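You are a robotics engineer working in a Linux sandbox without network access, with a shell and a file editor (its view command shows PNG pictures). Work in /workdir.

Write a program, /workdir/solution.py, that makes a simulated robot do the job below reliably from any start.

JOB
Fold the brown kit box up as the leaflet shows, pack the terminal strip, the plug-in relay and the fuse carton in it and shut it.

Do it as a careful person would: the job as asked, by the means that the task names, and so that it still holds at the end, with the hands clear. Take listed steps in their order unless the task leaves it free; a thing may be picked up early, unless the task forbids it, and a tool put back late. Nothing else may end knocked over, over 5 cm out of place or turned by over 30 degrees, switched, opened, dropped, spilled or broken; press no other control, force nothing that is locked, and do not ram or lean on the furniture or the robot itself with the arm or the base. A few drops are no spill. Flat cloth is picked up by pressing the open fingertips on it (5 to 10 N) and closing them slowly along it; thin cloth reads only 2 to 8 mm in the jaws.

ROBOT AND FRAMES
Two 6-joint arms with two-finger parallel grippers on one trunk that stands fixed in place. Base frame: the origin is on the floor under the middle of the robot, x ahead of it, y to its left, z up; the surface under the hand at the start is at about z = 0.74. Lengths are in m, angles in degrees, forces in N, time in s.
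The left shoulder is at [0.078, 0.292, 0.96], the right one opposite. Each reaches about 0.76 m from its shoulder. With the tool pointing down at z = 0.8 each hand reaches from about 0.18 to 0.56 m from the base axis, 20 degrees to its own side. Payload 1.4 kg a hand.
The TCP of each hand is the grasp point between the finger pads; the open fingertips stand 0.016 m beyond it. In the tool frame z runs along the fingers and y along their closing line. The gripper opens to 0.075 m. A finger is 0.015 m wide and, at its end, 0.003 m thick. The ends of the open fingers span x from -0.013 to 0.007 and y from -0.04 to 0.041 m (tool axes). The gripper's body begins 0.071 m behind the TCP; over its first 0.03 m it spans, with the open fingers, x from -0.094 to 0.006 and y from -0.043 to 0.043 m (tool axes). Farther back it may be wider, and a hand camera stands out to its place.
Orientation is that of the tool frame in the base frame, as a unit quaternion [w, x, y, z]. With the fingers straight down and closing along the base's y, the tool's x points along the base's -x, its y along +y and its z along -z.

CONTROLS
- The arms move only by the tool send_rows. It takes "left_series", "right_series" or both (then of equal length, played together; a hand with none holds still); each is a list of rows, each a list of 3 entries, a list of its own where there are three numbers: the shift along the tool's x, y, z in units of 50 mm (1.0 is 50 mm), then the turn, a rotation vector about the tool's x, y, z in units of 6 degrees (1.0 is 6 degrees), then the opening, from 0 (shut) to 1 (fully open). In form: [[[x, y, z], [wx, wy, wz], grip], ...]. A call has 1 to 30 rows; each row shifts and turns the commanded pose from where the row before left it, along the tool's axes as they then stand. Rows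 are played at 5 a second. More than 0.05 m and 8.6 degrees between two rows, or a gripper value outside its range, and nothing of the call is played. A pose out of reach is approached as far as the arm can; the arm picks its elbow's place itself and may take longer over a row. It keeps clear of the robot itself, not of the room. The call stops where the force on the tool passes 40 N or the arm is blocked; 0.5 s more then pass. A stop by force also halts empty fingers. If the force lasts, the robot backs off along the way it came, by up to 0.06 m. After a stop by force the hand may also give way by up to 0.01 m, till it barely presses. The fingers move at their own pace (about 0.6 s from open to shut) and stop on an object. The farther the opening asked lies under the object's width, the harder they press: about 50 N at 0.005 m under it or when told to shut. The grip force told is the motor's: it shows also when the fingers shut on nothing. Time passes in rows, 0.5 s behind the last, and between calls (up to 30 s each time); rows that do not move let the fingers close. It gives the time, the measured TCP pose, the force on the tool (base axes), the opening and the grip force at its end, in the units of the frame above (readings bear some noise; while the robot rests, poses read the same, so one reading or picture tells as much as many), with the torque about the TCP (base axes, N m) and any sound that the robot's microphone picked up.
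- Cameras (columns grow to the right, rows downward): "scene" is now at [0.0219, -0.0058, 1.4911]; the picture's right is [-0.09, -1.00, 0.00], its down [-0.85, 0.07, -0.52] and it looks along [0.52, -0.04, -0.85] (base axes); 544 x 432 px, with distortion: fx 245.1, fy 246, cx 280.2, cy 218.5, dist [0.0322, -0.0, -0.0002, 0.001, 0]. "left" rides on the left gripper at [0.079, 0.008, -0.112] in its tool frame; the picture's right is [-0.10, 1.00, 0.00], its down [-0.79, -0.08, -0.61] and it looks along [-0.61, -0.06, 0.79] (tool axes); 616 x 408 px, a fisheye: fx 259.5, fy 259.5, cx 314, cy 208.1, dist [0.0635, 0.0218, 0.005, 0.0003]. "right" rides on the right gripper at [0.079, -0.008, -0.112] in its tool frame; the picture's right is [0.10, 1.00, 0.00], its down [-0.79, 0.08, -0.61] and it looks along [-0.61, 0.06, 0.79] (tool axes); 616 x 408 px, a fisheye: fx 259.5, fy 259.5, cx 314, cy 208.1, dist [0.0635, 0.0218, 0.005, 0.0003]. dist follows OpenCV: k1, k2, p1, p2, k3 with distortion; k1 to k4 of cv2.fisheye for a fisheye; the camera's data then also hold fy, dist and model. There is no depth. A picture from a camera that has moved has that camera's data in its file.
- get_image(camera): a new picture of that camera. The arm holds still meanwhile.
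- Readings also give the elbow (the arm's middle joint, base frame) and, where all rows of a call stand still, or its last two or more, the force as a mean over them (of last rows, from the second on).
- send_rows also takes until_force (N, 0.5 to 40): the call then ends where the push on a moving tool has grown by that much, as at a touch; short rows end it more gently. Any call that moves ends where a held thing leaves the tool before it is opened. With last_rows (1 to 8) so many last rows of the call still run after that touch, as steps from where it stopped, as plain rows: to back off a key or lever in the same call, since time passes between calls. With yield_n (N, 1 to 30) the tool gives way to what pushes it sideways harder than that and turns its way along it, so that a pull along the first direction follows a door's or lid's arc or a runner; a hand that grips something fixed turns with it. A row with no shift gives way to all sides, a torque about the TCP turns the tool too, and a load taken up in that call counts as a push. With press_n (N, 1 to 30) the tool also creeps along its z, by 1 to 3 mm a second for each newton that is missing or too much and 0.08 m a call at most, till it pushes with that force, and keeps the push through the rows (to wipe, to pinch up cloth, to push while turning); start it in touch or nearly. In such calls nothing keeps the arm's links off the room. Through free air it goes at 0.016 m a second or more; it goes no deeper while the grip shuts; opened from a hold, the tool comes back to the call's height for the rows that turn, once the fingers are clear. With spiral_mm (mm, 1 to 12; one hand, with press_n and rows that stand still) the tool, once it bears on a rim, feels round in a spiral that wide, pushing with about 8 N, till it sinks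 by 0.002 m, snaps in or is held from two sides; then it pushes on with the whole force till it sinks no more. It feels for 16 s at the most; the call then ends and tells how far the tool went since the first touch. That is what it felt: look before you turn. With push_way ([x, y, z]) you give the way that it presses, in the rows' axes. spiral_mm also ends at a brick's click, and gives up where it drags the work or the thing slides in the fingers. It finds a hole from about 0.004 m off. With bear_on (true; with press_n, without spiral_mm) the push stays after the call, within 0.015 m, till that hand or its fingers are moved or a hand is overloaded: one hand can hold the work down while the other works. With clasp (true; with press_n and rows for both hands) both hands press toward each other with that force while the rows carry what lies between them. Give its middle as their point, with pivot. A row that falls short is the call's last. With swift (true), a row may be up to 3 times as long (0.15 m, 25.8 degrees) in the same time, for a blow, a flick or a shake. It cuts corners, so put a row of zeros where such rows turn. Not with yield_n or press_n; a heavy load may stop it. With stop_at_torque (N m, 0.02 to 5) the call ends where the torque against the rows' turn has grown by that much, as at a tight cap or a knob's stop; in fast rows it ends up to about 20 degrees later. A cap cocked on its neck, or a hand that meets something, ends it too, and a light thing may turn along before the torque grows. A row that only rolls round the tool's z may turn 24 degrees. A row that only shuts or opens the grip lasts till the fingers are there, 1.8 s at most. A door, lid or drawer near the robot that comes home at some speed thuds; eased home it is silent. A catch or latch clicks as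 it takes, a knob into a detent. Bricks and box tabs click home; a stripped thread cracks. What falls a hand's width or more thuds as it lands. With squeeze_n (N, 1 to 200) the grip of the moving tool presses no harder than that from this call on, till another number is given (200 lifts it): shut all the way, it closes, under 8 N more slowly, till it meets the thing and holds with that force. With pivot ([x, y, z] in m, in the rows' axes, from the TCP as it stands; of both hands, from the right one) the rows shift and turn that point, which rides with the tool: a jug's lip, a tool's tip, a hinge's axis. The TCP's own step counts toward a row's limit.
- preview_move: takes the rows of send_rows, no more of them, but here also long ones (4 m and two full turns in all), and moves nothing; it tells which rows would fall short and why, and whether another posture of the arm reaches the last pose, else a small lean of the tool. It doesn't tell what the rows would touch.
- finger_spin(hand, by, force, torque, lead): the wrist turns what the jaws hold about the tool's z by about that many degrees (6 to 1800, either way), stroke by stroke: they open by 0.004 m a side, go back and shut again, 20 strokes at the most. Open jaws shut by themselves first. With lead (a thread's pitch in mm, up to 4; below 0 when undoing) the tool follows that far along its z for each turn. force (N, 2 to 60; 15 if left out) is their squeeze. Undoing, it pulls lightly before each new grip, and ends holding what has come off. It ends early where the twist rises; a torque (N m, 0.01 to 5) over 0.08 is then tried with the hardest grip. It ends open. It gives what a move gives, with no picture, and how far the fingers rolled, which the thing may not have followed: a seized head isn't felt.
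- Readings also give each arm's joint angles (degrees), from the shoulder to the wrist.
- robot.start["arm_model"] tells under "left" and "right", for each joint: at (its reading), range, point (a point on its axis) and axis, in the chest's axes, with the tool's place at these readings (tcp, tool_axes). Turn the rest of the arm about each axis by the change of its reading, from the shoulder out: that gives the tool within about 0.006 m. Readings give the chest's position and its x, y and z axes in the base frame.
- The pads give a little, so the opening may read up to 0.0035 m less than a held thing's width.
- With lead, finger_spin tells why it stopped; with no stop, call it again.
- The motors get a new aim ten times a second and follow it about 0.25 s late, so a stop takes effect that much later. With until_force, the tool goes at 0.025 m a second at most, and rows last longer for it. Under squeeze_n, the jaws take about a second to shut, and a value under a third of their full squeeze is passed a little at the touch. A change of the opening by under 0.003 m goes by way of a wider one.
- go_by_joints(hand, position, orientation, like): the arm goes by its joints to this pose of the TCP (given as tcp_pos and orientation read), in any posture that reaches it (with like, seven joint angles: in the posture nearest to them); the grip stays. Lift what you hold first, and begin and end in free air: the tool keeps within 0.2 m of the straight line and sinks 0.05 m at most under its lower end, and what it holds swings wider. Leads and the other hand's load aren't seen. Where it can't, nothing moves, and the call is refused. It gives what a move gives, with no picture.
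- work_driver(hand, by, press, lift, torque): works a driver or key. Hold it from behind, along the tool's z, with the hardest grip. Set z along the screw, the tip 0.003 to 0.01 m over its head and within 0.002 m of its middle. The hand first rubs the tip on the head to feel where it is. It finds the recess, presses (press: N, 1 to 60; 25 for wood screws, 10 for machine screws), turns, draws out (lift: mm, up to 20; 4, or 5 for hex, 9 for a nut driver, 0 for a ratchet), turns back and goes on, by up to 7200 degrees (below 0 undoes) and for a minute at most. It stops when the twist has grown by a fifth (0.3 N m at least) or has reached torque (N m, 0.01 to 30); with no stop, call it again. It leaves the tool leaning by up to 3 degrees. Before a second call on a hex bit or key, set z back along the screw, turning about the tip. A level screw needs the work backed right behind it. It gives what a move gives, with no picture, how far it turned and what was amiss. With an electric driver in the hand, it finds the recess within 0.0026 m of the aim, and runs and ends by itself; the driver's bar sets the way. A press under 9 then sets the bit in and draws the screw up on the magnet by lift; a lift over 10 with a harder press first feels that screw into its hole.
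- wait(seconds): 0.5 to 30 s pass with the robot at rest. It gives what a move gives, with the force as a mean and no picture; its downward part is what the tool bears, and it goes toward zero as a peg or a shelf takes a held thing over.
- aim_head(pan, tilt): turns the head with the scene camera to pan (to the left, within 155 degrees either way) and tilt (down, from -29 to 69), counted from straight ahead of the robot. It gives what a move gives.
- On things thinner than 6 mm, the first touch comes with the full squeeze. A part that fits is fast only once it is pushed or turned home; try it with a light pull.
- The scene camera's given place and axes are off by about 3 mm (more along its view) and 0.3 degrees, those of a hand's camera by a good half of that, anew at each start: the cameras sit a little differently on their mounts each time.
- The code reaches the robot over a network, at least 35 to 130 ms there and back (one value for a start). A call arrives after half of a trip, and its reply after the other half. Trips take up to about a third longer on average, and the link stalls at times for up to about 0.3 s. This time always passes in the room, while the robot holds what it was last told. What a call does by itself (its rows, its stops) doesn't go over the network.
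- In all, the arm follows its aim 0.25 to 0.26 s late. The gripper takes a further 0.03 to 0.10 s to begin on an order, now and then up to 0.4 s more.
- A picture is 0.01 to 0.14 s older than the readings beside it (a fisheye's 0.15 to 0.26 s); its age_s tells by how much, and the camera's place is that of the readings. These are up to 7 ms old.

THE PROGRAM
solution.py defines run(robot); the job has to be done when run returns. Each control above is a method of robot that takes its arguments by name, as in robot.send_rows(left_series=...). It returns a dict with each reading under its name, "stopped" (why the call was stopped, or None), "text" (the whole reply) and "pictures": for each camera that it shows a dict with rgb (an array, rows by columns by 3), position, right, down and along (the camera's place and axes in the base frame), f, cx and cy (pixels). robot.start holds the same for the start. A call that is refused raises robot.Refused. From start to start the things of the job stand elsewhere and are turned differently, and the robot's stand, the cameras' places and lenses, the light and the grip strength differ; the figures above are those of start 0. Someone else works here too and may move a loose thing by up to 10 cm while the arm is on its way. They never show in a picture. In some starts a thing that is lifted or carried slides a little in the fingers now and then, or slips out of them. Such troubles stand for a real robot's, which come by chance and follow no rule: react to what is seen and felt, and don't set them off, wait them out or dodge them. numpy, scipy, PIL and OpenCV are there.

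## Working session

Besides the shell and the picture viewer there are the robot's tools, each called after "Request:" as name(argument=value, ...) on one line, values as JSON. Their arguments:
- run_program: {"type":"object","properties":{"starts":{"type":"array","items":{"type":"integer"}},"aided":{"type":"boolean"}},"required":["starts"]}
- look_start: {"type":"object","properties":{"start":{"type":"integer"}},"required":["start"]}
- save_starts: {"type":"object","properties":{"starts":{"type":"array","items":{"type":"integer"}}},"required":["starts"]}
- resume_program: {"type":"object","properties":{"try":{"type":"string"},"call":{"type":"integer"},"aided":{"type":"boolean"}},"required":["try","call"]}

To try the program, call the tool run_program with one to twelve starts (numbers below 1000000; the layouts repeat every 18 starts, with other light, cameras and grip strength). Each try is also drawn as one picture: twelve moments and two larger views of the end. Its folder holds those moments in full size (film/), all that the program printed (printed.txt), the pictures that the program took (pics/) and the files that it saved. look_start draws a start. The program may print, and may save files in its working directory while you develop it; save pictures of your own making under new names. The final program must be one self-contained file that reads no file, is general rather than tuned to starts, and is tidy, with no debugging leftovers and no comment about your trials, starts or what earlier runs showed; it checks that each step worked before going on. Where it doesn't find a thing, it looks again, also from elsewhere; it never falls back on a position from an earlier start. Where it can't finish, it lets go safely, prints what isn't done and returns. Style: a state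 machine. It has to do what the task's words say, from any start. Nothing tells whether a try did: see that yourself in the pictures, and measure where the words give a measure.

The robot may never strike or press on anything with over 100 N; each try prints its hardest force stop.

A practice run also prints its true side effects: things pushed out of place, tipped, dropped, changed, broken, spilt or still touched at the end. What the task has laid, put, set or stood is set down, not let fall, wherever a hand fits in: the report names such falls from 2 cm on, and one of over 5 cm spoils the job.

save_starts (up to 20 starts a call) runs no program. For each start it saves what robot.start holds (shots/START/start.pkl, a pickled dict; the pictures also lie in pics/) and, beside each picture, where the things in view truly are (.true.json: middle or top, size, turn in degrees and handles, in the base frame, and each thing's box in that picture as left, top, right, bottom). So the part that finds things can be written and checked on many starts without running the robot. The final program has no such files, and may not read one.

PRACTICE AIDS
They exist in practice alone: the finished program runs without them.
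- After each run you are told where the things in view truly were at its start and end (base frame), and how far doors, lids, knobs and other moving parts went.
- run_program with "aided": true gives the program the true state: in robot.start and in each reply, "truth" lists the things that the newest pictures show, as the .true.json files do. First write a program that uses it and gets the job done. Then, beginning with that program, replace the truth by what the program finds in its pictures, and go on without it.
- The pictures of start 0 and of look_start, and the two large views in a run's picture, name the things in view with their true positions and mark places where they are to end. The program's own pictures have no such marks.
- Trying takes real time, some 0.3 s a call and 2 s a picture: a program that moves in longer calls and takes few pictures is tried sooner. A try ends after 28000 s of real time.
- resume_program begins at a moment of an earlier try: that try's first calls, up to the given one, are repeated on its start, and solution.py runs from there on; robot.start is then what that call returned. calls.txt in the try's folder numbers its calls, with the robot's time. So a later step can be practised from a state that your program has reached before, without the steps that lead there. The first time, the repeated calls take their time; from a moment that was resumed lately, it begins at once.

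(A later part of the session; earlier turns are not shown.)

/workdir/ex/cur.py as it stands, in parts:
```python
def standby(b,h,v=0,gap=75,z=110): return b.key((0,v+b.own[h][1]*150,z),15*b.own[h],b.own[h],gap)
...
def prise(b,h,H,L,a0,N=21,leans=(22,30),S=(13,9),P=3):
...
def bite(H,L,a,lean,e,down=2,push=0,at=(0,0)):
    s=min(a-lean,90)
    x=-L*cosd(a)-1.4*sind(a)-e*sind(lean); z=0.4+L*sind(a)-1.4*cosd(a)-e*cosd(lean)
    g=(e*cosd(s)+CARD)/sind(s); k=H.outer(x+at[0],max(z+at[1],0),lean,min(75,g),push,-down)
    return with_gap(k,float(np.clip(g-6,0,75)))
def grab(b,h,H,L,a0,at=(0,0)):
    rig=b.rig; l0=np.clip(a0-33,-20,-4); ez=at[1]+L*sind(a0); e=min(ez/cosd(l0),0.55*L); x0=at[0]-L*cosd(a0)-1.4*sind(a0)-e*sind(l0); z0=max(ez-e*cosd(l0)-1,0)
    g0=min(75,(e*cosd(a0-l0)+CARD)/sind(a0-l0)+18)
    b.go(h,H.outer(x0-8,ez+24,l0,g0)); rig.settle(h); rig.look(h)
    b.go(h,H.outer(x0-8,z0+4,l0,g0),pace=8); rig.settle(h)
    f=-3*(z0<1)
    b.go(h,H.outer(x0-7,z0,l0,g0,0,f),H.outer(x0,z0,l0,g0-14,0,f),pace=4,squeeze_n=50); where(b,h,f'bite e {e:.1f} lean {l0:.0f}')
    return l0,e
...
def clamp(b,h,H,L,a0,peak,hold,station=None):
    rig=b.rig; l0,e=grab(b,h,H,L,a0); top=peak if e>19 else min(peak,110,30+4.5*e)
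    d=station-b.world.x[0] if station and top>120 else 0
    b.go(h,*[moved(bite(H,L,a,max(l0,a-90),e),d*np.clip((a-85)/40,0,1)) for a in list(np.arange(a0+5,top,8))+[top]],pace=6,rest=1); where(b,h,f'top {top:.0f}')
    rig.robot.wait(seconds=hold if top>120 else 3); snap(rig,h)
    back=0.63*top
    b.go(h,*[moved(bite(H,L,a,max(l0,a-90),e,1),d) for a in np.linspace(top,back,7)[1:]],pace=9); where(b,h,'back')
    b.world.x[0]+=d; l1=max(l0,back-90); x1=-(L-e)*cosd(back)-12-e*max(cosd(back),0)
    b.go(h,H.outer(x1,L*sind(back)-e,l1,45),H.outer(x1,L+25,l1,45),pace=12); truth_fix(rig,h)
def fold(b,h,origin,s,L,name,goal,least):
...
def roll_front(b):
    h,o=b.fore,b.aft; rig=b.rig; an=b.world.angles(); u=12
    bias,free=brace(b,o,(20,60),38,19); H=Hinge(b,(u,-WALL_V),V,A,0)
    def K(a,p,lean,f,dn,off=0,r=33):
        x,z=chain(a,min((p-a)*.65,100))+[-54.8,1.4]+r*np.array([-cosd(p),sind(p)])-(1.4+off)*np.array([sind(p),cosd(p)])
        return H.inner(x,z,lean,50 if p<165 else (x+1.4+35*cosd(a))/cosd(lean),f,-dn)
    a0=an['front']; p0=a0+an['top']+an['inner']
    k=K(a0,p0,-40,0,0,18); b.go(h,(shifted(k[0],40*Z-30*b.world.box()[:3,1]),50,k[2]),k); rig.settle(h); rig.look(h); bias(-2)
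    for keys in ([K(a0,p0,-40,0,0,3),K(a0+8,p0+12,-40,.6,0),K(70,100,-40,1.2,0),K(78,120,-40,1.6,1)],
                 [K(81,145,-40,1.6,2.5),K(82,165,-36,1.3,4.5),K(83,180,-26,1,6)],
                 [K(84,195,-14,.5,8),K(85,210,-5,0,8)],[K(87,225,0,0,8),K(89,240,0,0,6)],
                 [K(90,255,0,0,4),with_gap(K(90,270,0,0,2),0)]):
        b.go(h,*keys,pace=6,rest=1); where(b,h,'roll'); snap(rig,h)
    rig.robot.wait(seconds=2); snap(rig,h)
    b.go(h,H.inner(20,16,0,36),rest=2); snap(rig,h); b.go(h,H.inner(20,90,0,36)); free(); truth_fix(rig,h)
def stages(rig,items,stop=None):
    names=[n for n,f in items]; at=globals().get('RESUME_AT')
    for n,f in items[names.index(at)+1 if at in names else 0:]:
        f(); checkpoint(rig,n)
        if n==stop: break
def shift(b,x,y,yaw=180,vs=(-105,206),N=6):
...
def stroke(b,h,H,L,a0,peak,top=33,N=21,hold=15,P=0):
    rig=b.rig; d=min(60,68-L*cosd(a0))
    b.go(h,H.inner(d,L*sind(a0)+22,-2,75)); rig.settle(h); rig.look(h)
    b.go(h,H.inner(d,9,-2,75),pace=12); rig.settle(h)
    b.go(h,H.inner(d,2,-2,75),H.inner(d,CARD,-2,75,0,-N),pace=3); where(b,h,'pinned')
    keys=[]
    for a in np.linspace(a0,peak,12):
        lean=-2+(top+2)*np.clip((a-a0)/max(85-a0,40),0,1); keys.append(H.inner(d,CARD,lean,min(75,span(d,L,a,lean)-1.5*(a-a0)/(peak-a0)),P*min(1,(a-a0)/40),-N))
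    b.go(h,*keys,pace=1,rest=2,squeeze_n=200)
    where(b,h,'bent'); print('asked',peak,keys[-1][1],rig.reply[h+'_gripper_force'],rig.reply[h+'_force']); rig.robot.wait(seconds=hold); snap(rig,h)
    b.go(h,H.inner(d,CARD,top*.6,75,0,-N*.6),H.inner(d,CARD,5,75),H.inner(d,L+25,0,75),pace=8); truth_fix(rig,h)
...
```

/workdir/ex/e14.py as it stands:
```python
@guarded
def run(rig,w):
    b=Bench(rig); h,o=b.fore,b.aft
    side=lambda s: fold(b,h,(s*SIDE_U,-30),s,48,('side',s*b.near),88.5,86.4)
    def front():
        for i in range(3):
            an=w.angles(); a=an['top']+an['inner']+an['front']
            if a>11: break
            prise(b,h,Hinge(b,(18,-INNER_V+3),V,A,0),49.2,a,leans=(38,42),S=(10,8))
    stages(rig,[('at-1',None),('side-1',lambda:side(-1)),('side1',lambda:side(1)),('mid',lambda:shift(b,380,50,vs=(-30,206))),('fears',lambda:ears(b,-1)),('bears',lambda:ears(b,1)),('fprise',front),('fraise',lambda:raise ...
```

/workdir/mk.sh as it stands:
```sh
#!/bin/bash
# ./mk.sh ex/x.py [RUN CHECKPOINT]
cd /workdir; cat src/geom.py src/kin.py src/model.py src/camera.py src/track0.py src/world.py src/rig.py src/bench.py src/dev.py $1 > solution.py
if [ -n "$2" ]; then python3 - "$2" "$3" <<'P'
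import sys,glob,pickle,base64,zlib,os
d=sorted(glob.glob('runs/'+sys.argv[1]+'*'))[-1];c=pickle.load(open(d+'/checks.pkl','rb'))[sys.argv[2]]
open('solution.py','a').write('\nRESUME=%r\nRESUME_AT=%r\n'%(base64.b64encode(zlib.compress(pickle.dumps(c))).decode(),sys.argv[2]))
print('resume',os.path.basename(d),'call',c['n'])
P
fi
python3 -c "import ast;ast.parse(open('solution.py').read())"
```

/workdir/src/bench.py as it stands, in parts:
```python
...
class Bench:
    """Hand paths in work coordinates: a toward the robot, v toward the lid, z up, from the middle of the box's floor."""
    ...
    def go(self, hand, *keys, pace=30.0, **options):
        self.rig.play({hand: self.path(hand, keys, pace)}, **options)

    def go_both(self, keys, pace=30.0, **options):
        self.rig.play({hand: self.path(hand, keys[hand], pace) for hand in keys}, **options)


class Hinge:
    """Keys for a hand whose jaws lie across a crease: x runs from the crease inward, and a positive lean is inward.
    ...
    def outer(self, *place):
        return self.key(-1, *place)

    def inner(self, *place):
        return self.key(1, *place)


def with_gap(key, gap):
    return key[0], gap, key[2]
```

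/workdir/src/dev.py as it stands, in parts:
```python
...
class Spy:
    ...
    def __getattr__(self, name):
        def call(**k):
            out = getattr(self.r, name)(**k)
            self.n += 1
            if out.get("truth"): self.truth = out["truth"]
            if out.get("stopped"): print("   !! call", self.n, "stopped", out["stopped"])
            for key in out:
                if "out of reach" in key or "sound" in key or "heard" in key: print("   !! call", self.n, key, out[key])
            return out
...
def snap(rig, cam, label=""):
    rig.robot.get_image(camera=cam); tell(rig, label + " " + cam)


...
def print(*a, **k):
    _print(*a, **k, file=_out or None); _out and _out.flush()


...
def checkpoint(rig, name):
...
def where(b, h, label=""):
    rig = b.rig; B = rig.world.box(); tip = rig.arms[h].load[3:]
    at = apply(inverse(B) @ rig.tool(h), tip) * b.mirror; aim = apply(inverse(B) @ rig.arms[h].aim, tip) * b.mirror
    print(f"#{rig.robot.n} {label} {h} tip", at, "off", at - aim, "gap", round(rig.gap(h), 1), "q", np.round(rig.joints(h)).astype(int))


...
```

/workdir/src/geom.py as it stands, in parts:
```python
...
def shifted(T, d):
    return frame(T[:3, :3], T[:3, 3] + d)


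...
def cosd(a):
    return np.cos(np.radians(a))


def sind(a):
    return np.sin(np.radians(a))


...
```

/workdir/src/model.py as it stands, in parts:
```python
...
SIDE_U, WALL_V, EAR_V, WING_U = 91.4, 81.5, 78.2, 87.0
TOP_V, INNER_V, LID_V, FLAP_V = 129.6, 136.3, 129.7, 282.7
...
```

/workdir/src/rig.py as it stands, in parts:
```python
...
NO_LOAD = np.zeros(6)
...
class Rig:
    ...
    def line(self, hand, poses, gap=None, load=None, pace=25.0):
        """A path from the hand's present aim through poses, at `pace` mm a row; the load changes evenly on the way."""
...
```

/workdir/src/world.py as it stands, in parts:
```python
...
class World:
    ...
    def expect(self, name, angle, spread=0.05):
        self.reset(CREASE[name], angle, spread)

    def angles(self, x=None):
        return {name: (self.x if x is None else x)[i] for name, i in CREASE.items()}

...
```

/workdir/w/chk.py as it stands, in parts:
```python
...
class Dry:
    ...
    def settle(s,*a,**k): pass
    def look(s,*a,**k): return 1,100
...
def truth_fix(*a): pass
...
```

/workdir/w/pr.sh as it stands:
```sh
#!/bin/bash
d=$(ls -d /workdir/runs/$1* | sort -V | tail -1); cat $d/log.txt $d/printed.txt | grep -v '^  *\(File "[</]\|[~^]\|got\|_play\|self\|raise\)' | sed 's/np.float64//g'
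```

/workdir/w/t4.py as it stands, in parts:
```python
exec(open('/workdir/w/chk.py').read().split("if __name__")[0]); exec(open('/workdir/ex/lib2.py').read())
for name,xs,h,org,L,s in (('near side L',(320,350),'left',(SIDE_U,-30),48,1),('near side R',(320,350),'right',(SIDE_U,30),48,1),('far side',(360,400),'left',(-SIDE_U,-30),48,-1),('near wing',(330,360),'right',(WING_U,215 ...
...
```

View /workdir/w/m.png

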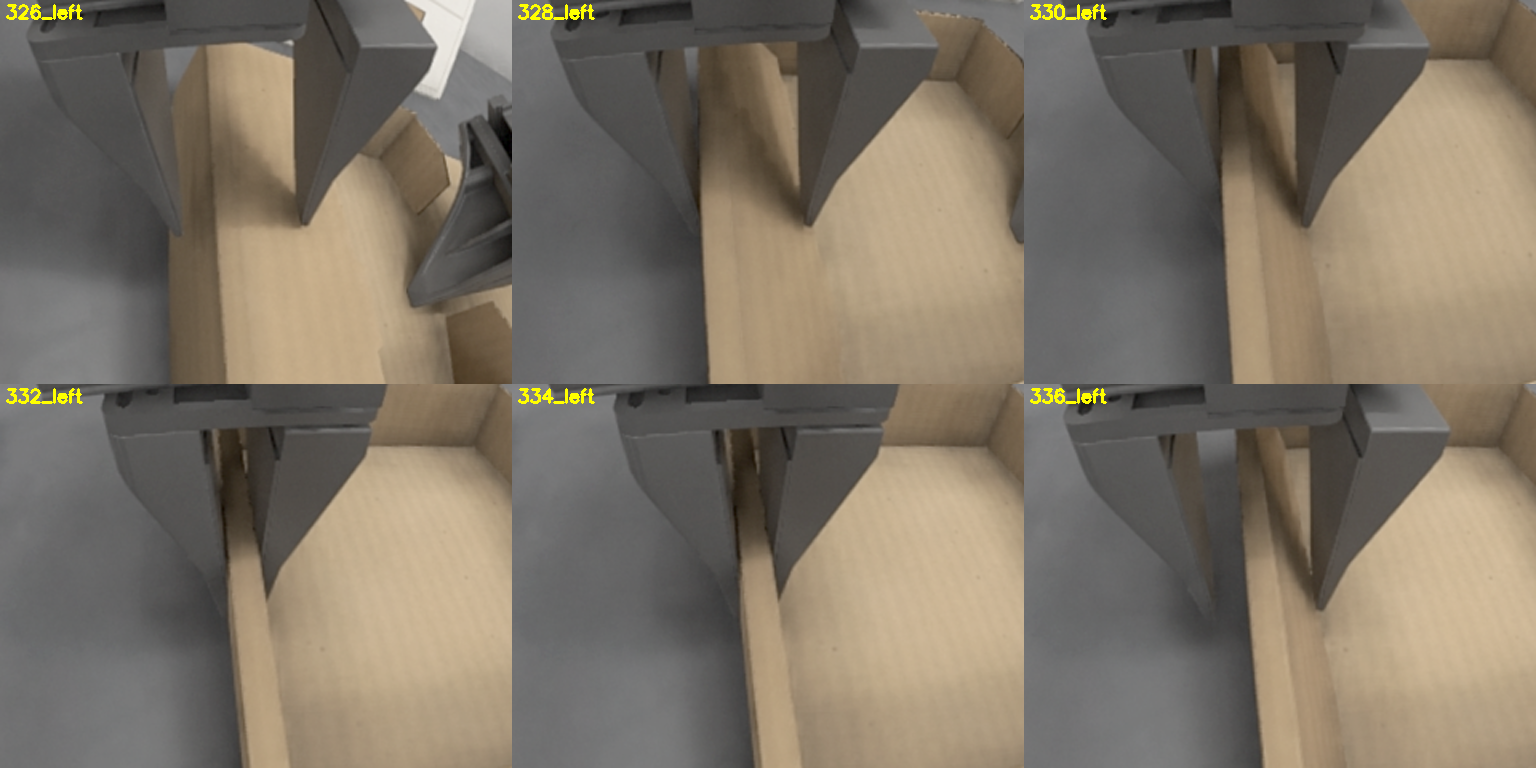

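```bash
cd /workdir; python3 - <<'E'
s=open('src/dev.py').read()
s=s.replace("""            for key in out:
""","""            for line in out.get("text", "").split("\\n"):
                if re.search("click|thud|crack|sound|heard|micro", line) and "sound" not in out: print("   !! call", self.n, line[:200])
            for key in out:
""")
open('src/dev.py','w').write(s)
s=open('ex/lib2.py').read()
s=s.replace("""    rig.robot.wait(seconds=2); snap(rig,h)
    b.go(h,H.inner(20,16,0,36),rest=2)""","""    checkpoint(rig,'squeezed'); home(b,free)
def home(b,free):
    h=b.fore; rig=b.rig; H=Hinge(b,(12,-WALL_V),V,A,0)
    for S in (28,20,14,10):
        b.go(h,with_gap(H.inner(8,15,0,9,0,-18),0),rest=4,squeeze_n=S); where(b,h,f'S {S} '+str(rig.reply[h+'_gripper_force'])); snap(rig,h)
    b.go(h,H.inner(8,15,0,9)); b.go(h,H.inner(20,16,0,36),rest=2)""").replace("b.go(h,*keys,pace=6,rest=1); where(b,h,'roll'); snap(rig,h)","b.go(h,*keys,pace=6,rest=1); where(b,h,'roll')")
open('ex/lib2.py','w').write(s)
E
cat ex/lib2.py ex/e14.py > ex/cur.py; ./mk.sh ex/cur.py 047 fraise
```

```text
resume 047_start1 call 269
```

Request:
resume_program(try="047_start1", call=269, aided=true)

```text
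start 1: the program ran to its end; ended at 529 s after 27 calls; force stops 0; side effects: none; picture: runs/048_start1/film.png
truly, at the start (base frame, m): brown kit box middle [0.376, 0.073, 0.741], turned -179.0 degrees; terminal strip middle [0.473, 0.29, 0.75], turned 171.0 degrees; brown kit box inside top [0.376, 0.071, 0.743], turned -179.0 degrees; plug-in relay middle [0.428, 0.355, 0.75], turned -50.0 degrees; fuse carton middle [0.4, -0.413, 0.75], turned -79.0 degrees; brown kit box right back ear middle [0.263, -0.035, 0.741], turned to 0.0 degrees (shut 90.0, open 0.0); brown kit box right lid wing middle [0.275, -0.139, 0.741], turned to 0.0 degrees (shut 90.0, open 0.0); brown kit box back wall middle [0.378, -0.033, 0.741], turned to -0.0 degrees (shut 90.0, open 0.0); brown kit box lid middle [0.38, -0.134, 0.741], turned to 0.0 degrees (shut 90.0, open 0.0); brown kit box right side middle [0.26, 0.07, 0.741], turned to 0.0 degrees (shut 90.0, open 0.0); brown kit box lid flap middle [0.382, -0.23, 0.741], turned to 0.0 degrees (shut 90.0, open 0.0); brown kit box left lid wing middle [0.486, -0.134, 0.741], turned to 0.0 degrees (shut 90.0, open 0.0); brown kit box left back ear middle [0.493, -0.03, 0.741], turned to 0.0 degrees (shut 90.0, open 0.0); brown kit box right front ear middle [0.258, 0.178, 0.741], turned to -0.0 degrees (shut 90.0, open 0.0); brown kit box left side middle [0.491, 0.075, 0.741], turned to 0.0 degrees (shut 90.0, open 0.0); brown kit box front wall middle [0.373, 0.178, 0.741], turned to -0.0 degrees (shut 90.0, open 0.0)
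truly, at the end (base frame, m): brown kit box middle [0.375, 0.052, 0.741], turned 177.0 degrees; terminal strip middle [0.473, 0.29, 0.75], turned 171.0 degrees; brown kit box inside top [0.375, 0.05, 0.743], turned 177.0 degrees; plug-in relay middle [0.428, 0.355, 0.75], turned -50.0 degrees; fuse carton middle [0.4, -0.413, 0.75], turned -79.0 degrees; brown kit box wall top middle [0.379, 0.13, 0.79], turned to 79.6 degrees (shut 90.0, open 0.0); brown kit box inner wall middle [0.379, 0.127, 0.767], turned to 99.4 degrees (shut 90.0, open 0.0); brown kit box front wall middle [0.379, 0.134, 0.766], turned to 89.5 degrees (shut 90.0, open 0.0); brown kit box right front ear middle [0.316, 0.133, 0.766], turned to 89.6 degrees (shut 90.0, open 0.0); brown kit box right back ear middle [0.307, -0.026, 0.766], turned to 83.7 degrees (shut 90.0, open 0.0); brown kit box back wall middle [0.37, -0.054, 0.742], turned to 0.1 degrees (shut 90.0, open 0.0); brown kit box left back ear middle [0.436, -0.035, 0.766], turned to 77.7 degrees (shut 90.0, open 0.0); brown kit box right side middle [0.283, 0.056, 0.766], turned to 89.4 degrees (shut 90.0, open 0.0); brown kit box left side middle [0.467, 0.048, 0.766], turned to 89.8 degrees (shut 90.0, open 0.0); brown kit box lid middle [0.366, -0.154, 0.742], turned to -0.1 degrees (shut 90.0, open 0.0); brown kit box right lid wing middle [0.26, -0.153, 0.742], turned to 0.2 degrees (shut 90.0, open 0.0)
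truly, parts that move: brown kit box right back ear turns from 90 (shut) to 0 (open) degrees: 0 at the start, -27.9 to 140.7 on the way, 83.7 at the end; brown kit box right lid wing turns from 90 (shut) to 0 (open) degrees: 0 at the start, 0 to 0.2 on the way, 0.2 at the end; brown kit box back wall turns from 90 (shut) to 0 (open) degrees: -0 at the start, -1 to 0.5 on the way, 0.1 at the end; brown kit box lid turns from 90 (shut) to 0 (open) degrees: 0 at the start, -0.3 to 0.1 on the way, -0.1 at the end; brown kit box right side turns from 90 (shut) to 0 (open) degrees: 0 at the start, 0 to 146.4 on the way, 89.4 at the end; brown kit box lid flap turns from 90 (shut) to 0 (open) degrees: 0 at the start, 0 to 0.1 on the way, 0.1 at the end; brown kit box left lid wing turns from 90 (shut) to 0 (open) degrees: 0 at the start, 0 to 0.2 on the way, 0.2 at the end; brown kit box left back ear turns from 90 (shut) to 0 (open) degrees: 0 at the start, -28.1 to 131.2 on the way, 77.7 at the end
```

```bash
cd /workdir; w/pr.sh | cut -c1-190
```

```text
#276 roll left tip [ 12.3 -74.3  85.9] off [ 0.3  0.2 -0.2] gap 50.1 q [  6  31 114  31  48   6]
#277 roll left tip [ 12.4 -50.3  58.5] off [ 0.4 -1.5  2.9] gap 42.6 q [ 15  32 112  29  62  16]
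#278 roll left tip [ 14.5 -49.5  28.4] off [ 2.5  0.4 -7.4] gap 36.7 q [ 25  37 104  37  84  24]
#279 roll left tip [ 13.3 -57.9  17.7] off [ 1.3  0.1 -3.1] gap 25.5 q [ 27  39 102  38  88  26]
#280 roll left tip [ 13.3 -72.6  18.8] off [1.3 0.9 3.4] gap 8.4 q [ 26  39 103  37  87  25]
== checkpoint squeezed at call 280
#281 S 28 27.2 left tip [ 14.2 -71.9  16.2] off [2.2 1.6 1.2] gap 8.7 q [ 26  39 103  37  88  25]
#282  left truth ([0.375, 0.052, 0.741], 177.0, 0) {'front': 89.9, 'top': 71.6, 'inner': 108.6, 's+': 89.4, 'fe+': 89.6, 'be+': 83.7, 's-': 89.9, 'fe-': 89.6, 'be-': 77.7}
#283 S 20 21.0 left tip [ 13.5 -74.   15.8] off [ 1.5 -0.5  0.8] gap 9.0 q [ 26  39 103  37  88  25]
#284  left truth ([0.375, 0.052, 0.741], 177.0, 0) {'front': 89.8, 'top': 74.6, 'inner': 105.6, 's+': 89.4, 'fe+': 89.6, 'be+': 83.7, 's-': 89.9, 'fe-': 89.6, 'be-': 77.7}
   !! call 285 heard: click, click
   !! call 285 heard click, click
#285 S 14 15.7 left tip [ 13.3 -74.   15.1] off [ 1.3 -0.5  0.1] gap 9.0 q [ 26  39 103  37  88  25]
#286  left truth ([0.375, 0.052, 0.741], 177.0, 0) {'front': 89.6, 'top': 80.2, 'inner': 100.2, 's+': 89.4, 'fe+': 89.6, 'be+': 83.7, 's-': 89.9, 'fe-': 89.6, 'be-': 77.7}
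#287 S 10 10.7 left tip [ 13.2 -73.9  14.1] off [ 1.2 -0.4 -0.9] gap 9.2 q [ 26  39 104  36  88  25]
#288  left truth ([0.375, 0.052, 0.741], 177.0, 0) {'front': 89.6, 'top': 80.3, 'inner': 100.2, 's+': 89.4, 'fe+': 89.6, 'be+': 83.7, 's-': 89.8, 'fe-': 89.6, 'be-': 77.7}
#291  left truth ([0.375, 0.052, 0.741], 177.0, 0) {'front': 89.5, 'top': 79.6, 'inner': 99.4, 's+': 89.4, 'fe+': 89.6, 'be+': 83.7, 's-': 89.8, 'fe-': 89.6, 'be-': 77.7}
#294  left truth ([0.375, 0.052, 0.741], 177.0, 0) {'front': 89.5, 'top': 79.6, 'inner': 99.4, 's+': 89.4, 'fe+': 89.6, 'be+': 83.7, 's-': 89.8, 'fe-': 89.6, 'be-': 77.7}
== checkpoint froll at call 296
```

```bash
cd /workdir; python3 - <<'E'
s=open('ex/lib2.py').read()
s=s.replace("d=min(60,68-L*cosd(a0))","d=min(L+7,68-L*cosd(a0))")
s=s.replace("top=peak if e>19 else","top=peak if e>16.5 else")
s+='''
def press_top(b):
    h=b.fore; K=lambda z,f=0: b.key((0,-77.5,z),(0,0),A,0,force=(0,0,-f))
    b.go(h,K(85)); b.rig.settle(h); b.rig.look(h); b.go(h,K(58),pace=8); b.rig.settle(h); b.go(h,K(52),K(51,20),pace=3,rest=2); where(b,h,'top'); snap(b.rig,h); b.go(h,K(52),K(100)); truth_fix(b.rig,h)
def fold_flap(b):
    h=b.aft; H=Hinge(b,(10,FLAP_V),-V,A,0); L=39
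    for i in range(6):
        a=b.world.angles()['flap']
        if a>44: break
        if L*sind(a)<14: prise(b,h,H,L,a,leans=(30,32),S=(11,8))
        else: clamp(b,h,H,L,a,98,3)
    b.go(h,standby(b,h,120))
def lid_point(back,lid,r,out=0,flap=None,rf=0):
    """(v,z) of a point on the lid's (or flap's) outer face"""
    d=lambda a: np.array([cosd(a),sind(a)]); p=np.array([WALL_V,1.4])+48.2*d(back)+r*d(back+lid); a=back+lid
    if flap is not None: a+=flap; p=p+rf*d(a)
    return p+(1.4+out)*d(a-90)
def hold_front(b):
    h=b.fore; K=lambda z,g,f=0: b.key((0,-78.2,z),(0,0),A,g,force=(0,0,-f))
    b.go(h,K(85,30)); b.rig.settle(h); b.rig.look(h); b.go(h,K(30,30),pace=12); b.go(h,K(30,0),rest=2,squeeze_n=25); b.go(h,K(30,0,6))
    return lambda: (b.go(h,K(30,30),rest=1),b.go(h,K(70,30),b.key((0,-150,80),(0,-30),A,0)))
def lift_lid(b,u=10):
    h=b.aft; rig=b.rig; f0=b.world.angles()['flap']; L=39; H=Hinge(b,(u,FLAP_V),-V,A,0); l0,e=grab(b,h,H,L,f0)
    def K(p,f,gap=0,out=0):
        v,z=lid_point(.6*p,.4*p,153,out-1.4,f,L-e); return with_gap(b.key((u,v,z),(0,90-p-f),A,gap),gap)
    b.go(h,bite(H,L,f0+8,l0,e,1),bite(H,L,f0+14,f0-76,e,1),pace=6)
    b.go(h,*[K(p,np.interp(p,[0,50],[f0+14,f0-6])) for p in range(8,81,8)],pace=14); where(b,h,'lifted'); snap(rig,h); rig.robot.wait(seconds=6)
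    b.go(h,*[K(p,f0) for p in (68,56,44,36)],pace=16); k=K(36,f0,30); b.go(h,k,rest=1); b.go(h,(shifted(k[0],40*Z),30,NO_LOAD)); truth_fix(rig,h)
def swing_lid(b,u=10):
    h=b.aft; rig=b.rig; an=b.world.angles(); b0,l0=an['back'],an['lid']
    def K(back,lid,r,lean,F,out=0,down=0):
        v,z=lid_point(back,lid,r,out); p=back+lid
        return b.key((u,v+3+down*.1,z-down),(0,lean),A,0,force=(0,-F*sind(p),F*cosd(p)))
    b.go(h,K(b0,l0,190,30,0,40),K(b0,l0,160,35,0,22,10)); rig.settle(h); snap(rig,h)
    b.go(h,K(b0,l0,135,42,0,12),K(b0+10,l0+6,135,42,.4),K(42,26,132,40,.6),K(55,32,125,36,.8),pace=10); where(b,h,'swing'); snap(rig,h)
    b.go(h,K(66,32,95,36,1),K(78,30,60,34,1.5),K(88,27,36,32,2.6),pace=10); where(b,h,'swing'); snap(rig,h)
    return K
def front_stop(b):
    h=b.fore; K=lambda z,f=0: b.key((0,-91,z),(0,-45),A,0,force=(0,0,-f))
    b.go(h,b.key((0,-115,40),(0,-45),A,0),K(8)); b.rig.settle(h); b.go(h,K(0),K(0,12),pace=4); where(b,h,'stop')
    return lambda: b.go(h,K(0),b.key((0,-125,40),(0,-45),A,0),b.key((0,-150,140),(0,-25),A,0))
def tuck(b,u=10):
    h,o=b.fore,b.aft; rig=b.rig; H=Hinge(b,(u,0),V,A,0); f0=b.world.angles()['flap']; g=60
    on_lid=lambda eps,r,lean,up=0,F=1: H.inner(*(lid_point(90,90-eps,r)+[0,up]),lean,g,0,-F)
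    b.go(h,on_lid(26,108,10,62,0)); rig.settle(h); snap(rig,h)
    b.go(h,on_lid(26,108,10),pace=8); where(b,h,'on lid'); snap(rig,h)
    K=lambda z,f=0,v=92: b.key((u,v,z),(0,20),A,0,force=(0,0,-f))
    b.go(o,b.key((u,100,90),(0,30),A,0),K(55,0,108),K(8,0,96),K(6),pace=15); rig.settle(o); b.go(o,K(0,0,88),K(0,14,88),pace=3); where(b,o,'backstop'); snap(rig,h)
    def F(eps,f,lean):
        v,z=lid_point(90,90-eps,153,0,f,26); n=3.4*max(f-f0,0)/26; c=f-eps
        return H.outer(v,z,lean,g,n*sind(c),-n*cosd(c))
    for keys in ([F(26,f0,-1),F(25,f0+12,-3),F(24,80,-6)],[F(23,92,-8),F(21,104,-10)],[F(16,104,-14),F(12,102,-18)]):
        b.go(h,*keys,pace=4,rest=1); where(b,h,'tuck'); snap(rig,h)
    k=H.inner(-14,64,-12,g+6,0,-2); b.go(h,k,H.inner(-16,56,6,75,0,-6),H.inner(-16,51,10,75,0,-14),pace=4,rest=2); where(b,h,'home'); snap(rig,h)
    b.go(o,K(0,0,88),K(30,0,115),K(110,0,150)); b.go(h,H.inner(-16,52,10,75),H.inner(-16,130,0,75),pace=10); snap(rig,h); rig.robot.wait(seconds=10); snap(rig,h)
def close_lid(b):
    rig=b.rig; h,o=b.fore,b.aft
    free=hold_front(b); lift_lid(b); K=swing_lid(b); free(); snap(rig,o); free=front_stop(b)
    b.go(o,K(90,36,34,32,3.5),K(90,46,32,32,4.5),pace=3); where(b,o,'wings'); snap(rig,o); b.go(o,K(90,56,30,34,5),pace=3); where(b,o,'wings'); snap(rig,o); free(); checkpoint(rig,'over')
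'''
open('ex/lib2.py','w').write(s)
E
cat > ex/e14.py <<'E'
@guarded
def run(rig,w):
    b=Bench(rig); h,o=b.fore,b.aft
    wing=lambda s: fold(b,o,(s*WING_U,220),s,40,('wing',s*b.near),91,87.5)
    stages(rig,[('froll',None),('top',lambda:press_top(b)),('atw',lambda:shift(b,358,50,vs=(-20,206))),('w-1',lambda:wing(-1)),('w1',lambda:wing(1)),('flap',lambda:fold_flap(b)),('over',lambda:close_lid(b)),('tuck',lambda:tuck(b))])
E
cat > /tmp/d.py <<'E'
exec(open('/workdir/ex/lib2.py').read())
def run(rig,w):
    b=Bench(rig); h,o=b.fore,b.aft
    b.go_both({h:[standby(b,h)],o:[standby(b,o,120)]})
    s=1 if w.x[0]>380 else -1; H=lambda t: Hinge(b,(s*WING_U,220),-s*A,V,t)
    rig.tag='prise'; prise(b,o,H(14 if s>0 else -6),40,0,leans=(30,30),P=3*(s>0))
    for a in (22,55): rig.tag=f'c{a}'; clamp(b,o,H(20),40,a,122 if s>0 else 153,1,None if s>0 else 400)
    if s<0: return
    rig.tag='stroke'; stroke(b,o,H(16),40,71,155,P=3)
    H=Hinge(b,(10,FLAP_V),-V,A,0); rig.tag='flap'; prise(b,o,H,39,0,leans=(32,32)); clamp(b,o,H,39,22,98,1)
    w.expect('flap',56); w.expect('back',20); w.expect('lid',14); rig.tag='lid'; close_lid(b); rig.tag='tuck'; tuck(b)
E
python3 w/chk.py /tmp/d.py "[(358,50,180),(400,50,180)]";cat ex/lib2.py ex/e14.py > ex/cur.py; ./mk.sh ex/cur.py 048 froll
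```

```text
(358, 50, 180)
   c55 room r 5 (array([-113.,  220.,   12.]), array([ 24.,  54., 148., -83.,  92., -79.]))
(400, 50, 180)
   lid room r -37 (array([ 10., 129., 203.]), array([ 42.,  70.,  15., 125., 119.,  50.]))
   tuck room l 5 (array([ 10., -45., 166.]), array([33., 43., 60., 83., 99., 33.]))
   tuck hands 43 [ 10. -45. 104.]
resume 048_start1 call 296
```

```bash
cd /workdir; ls; wc -l src/*.py ex/lib2.py ex/e14.py; cat mk.sh
```

```text
ex
mk.sh
pics
runs
shots
solution.py
src
start0
w
   67 src/bench.py
   47 src/camera.py
  166 src/dev.py
   81 src/geom.py
   63 src/kin.py
  105 src/model.py
  144 src/rig.py
   84 src/track0.py
  117 src/world.py
  191 ex/lib2.py
    5 ex/e14.py
 1070 total
#!/bin/bash
# ./mk.sh ex/x.py [RUN CHECKPOINT]
cd /workdir; cat src/geom.py src/kin.py src/model.py src/camera.py src/track0.py src/world.py src/rig.py src/bench.py src/dev.py $1 > solution.py
if [ -n "$2" ]; then python3 - "$2" "$3" <<'P'
import sys,glob,pickle,base64,zlib,os
d=sorted(glob.glob('runs/'+sys.argv[1]+'*'))[-1];c=pickle.load(open(d+'/checks.pkl','rb'))[sys.argv[2]]
open('solution.py','a').write('\nRESUME=%r\nRESUME_AT=%r\n'%(base64.b64encode(zlib.compress(pickle.dumps(c))).decode(),sys.argv[2]))
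print('resume',os.path.basename(d),'call',c['n'])
P
fi
python3 -c "import ast;ast.parse(open('solution.py').read())"
```

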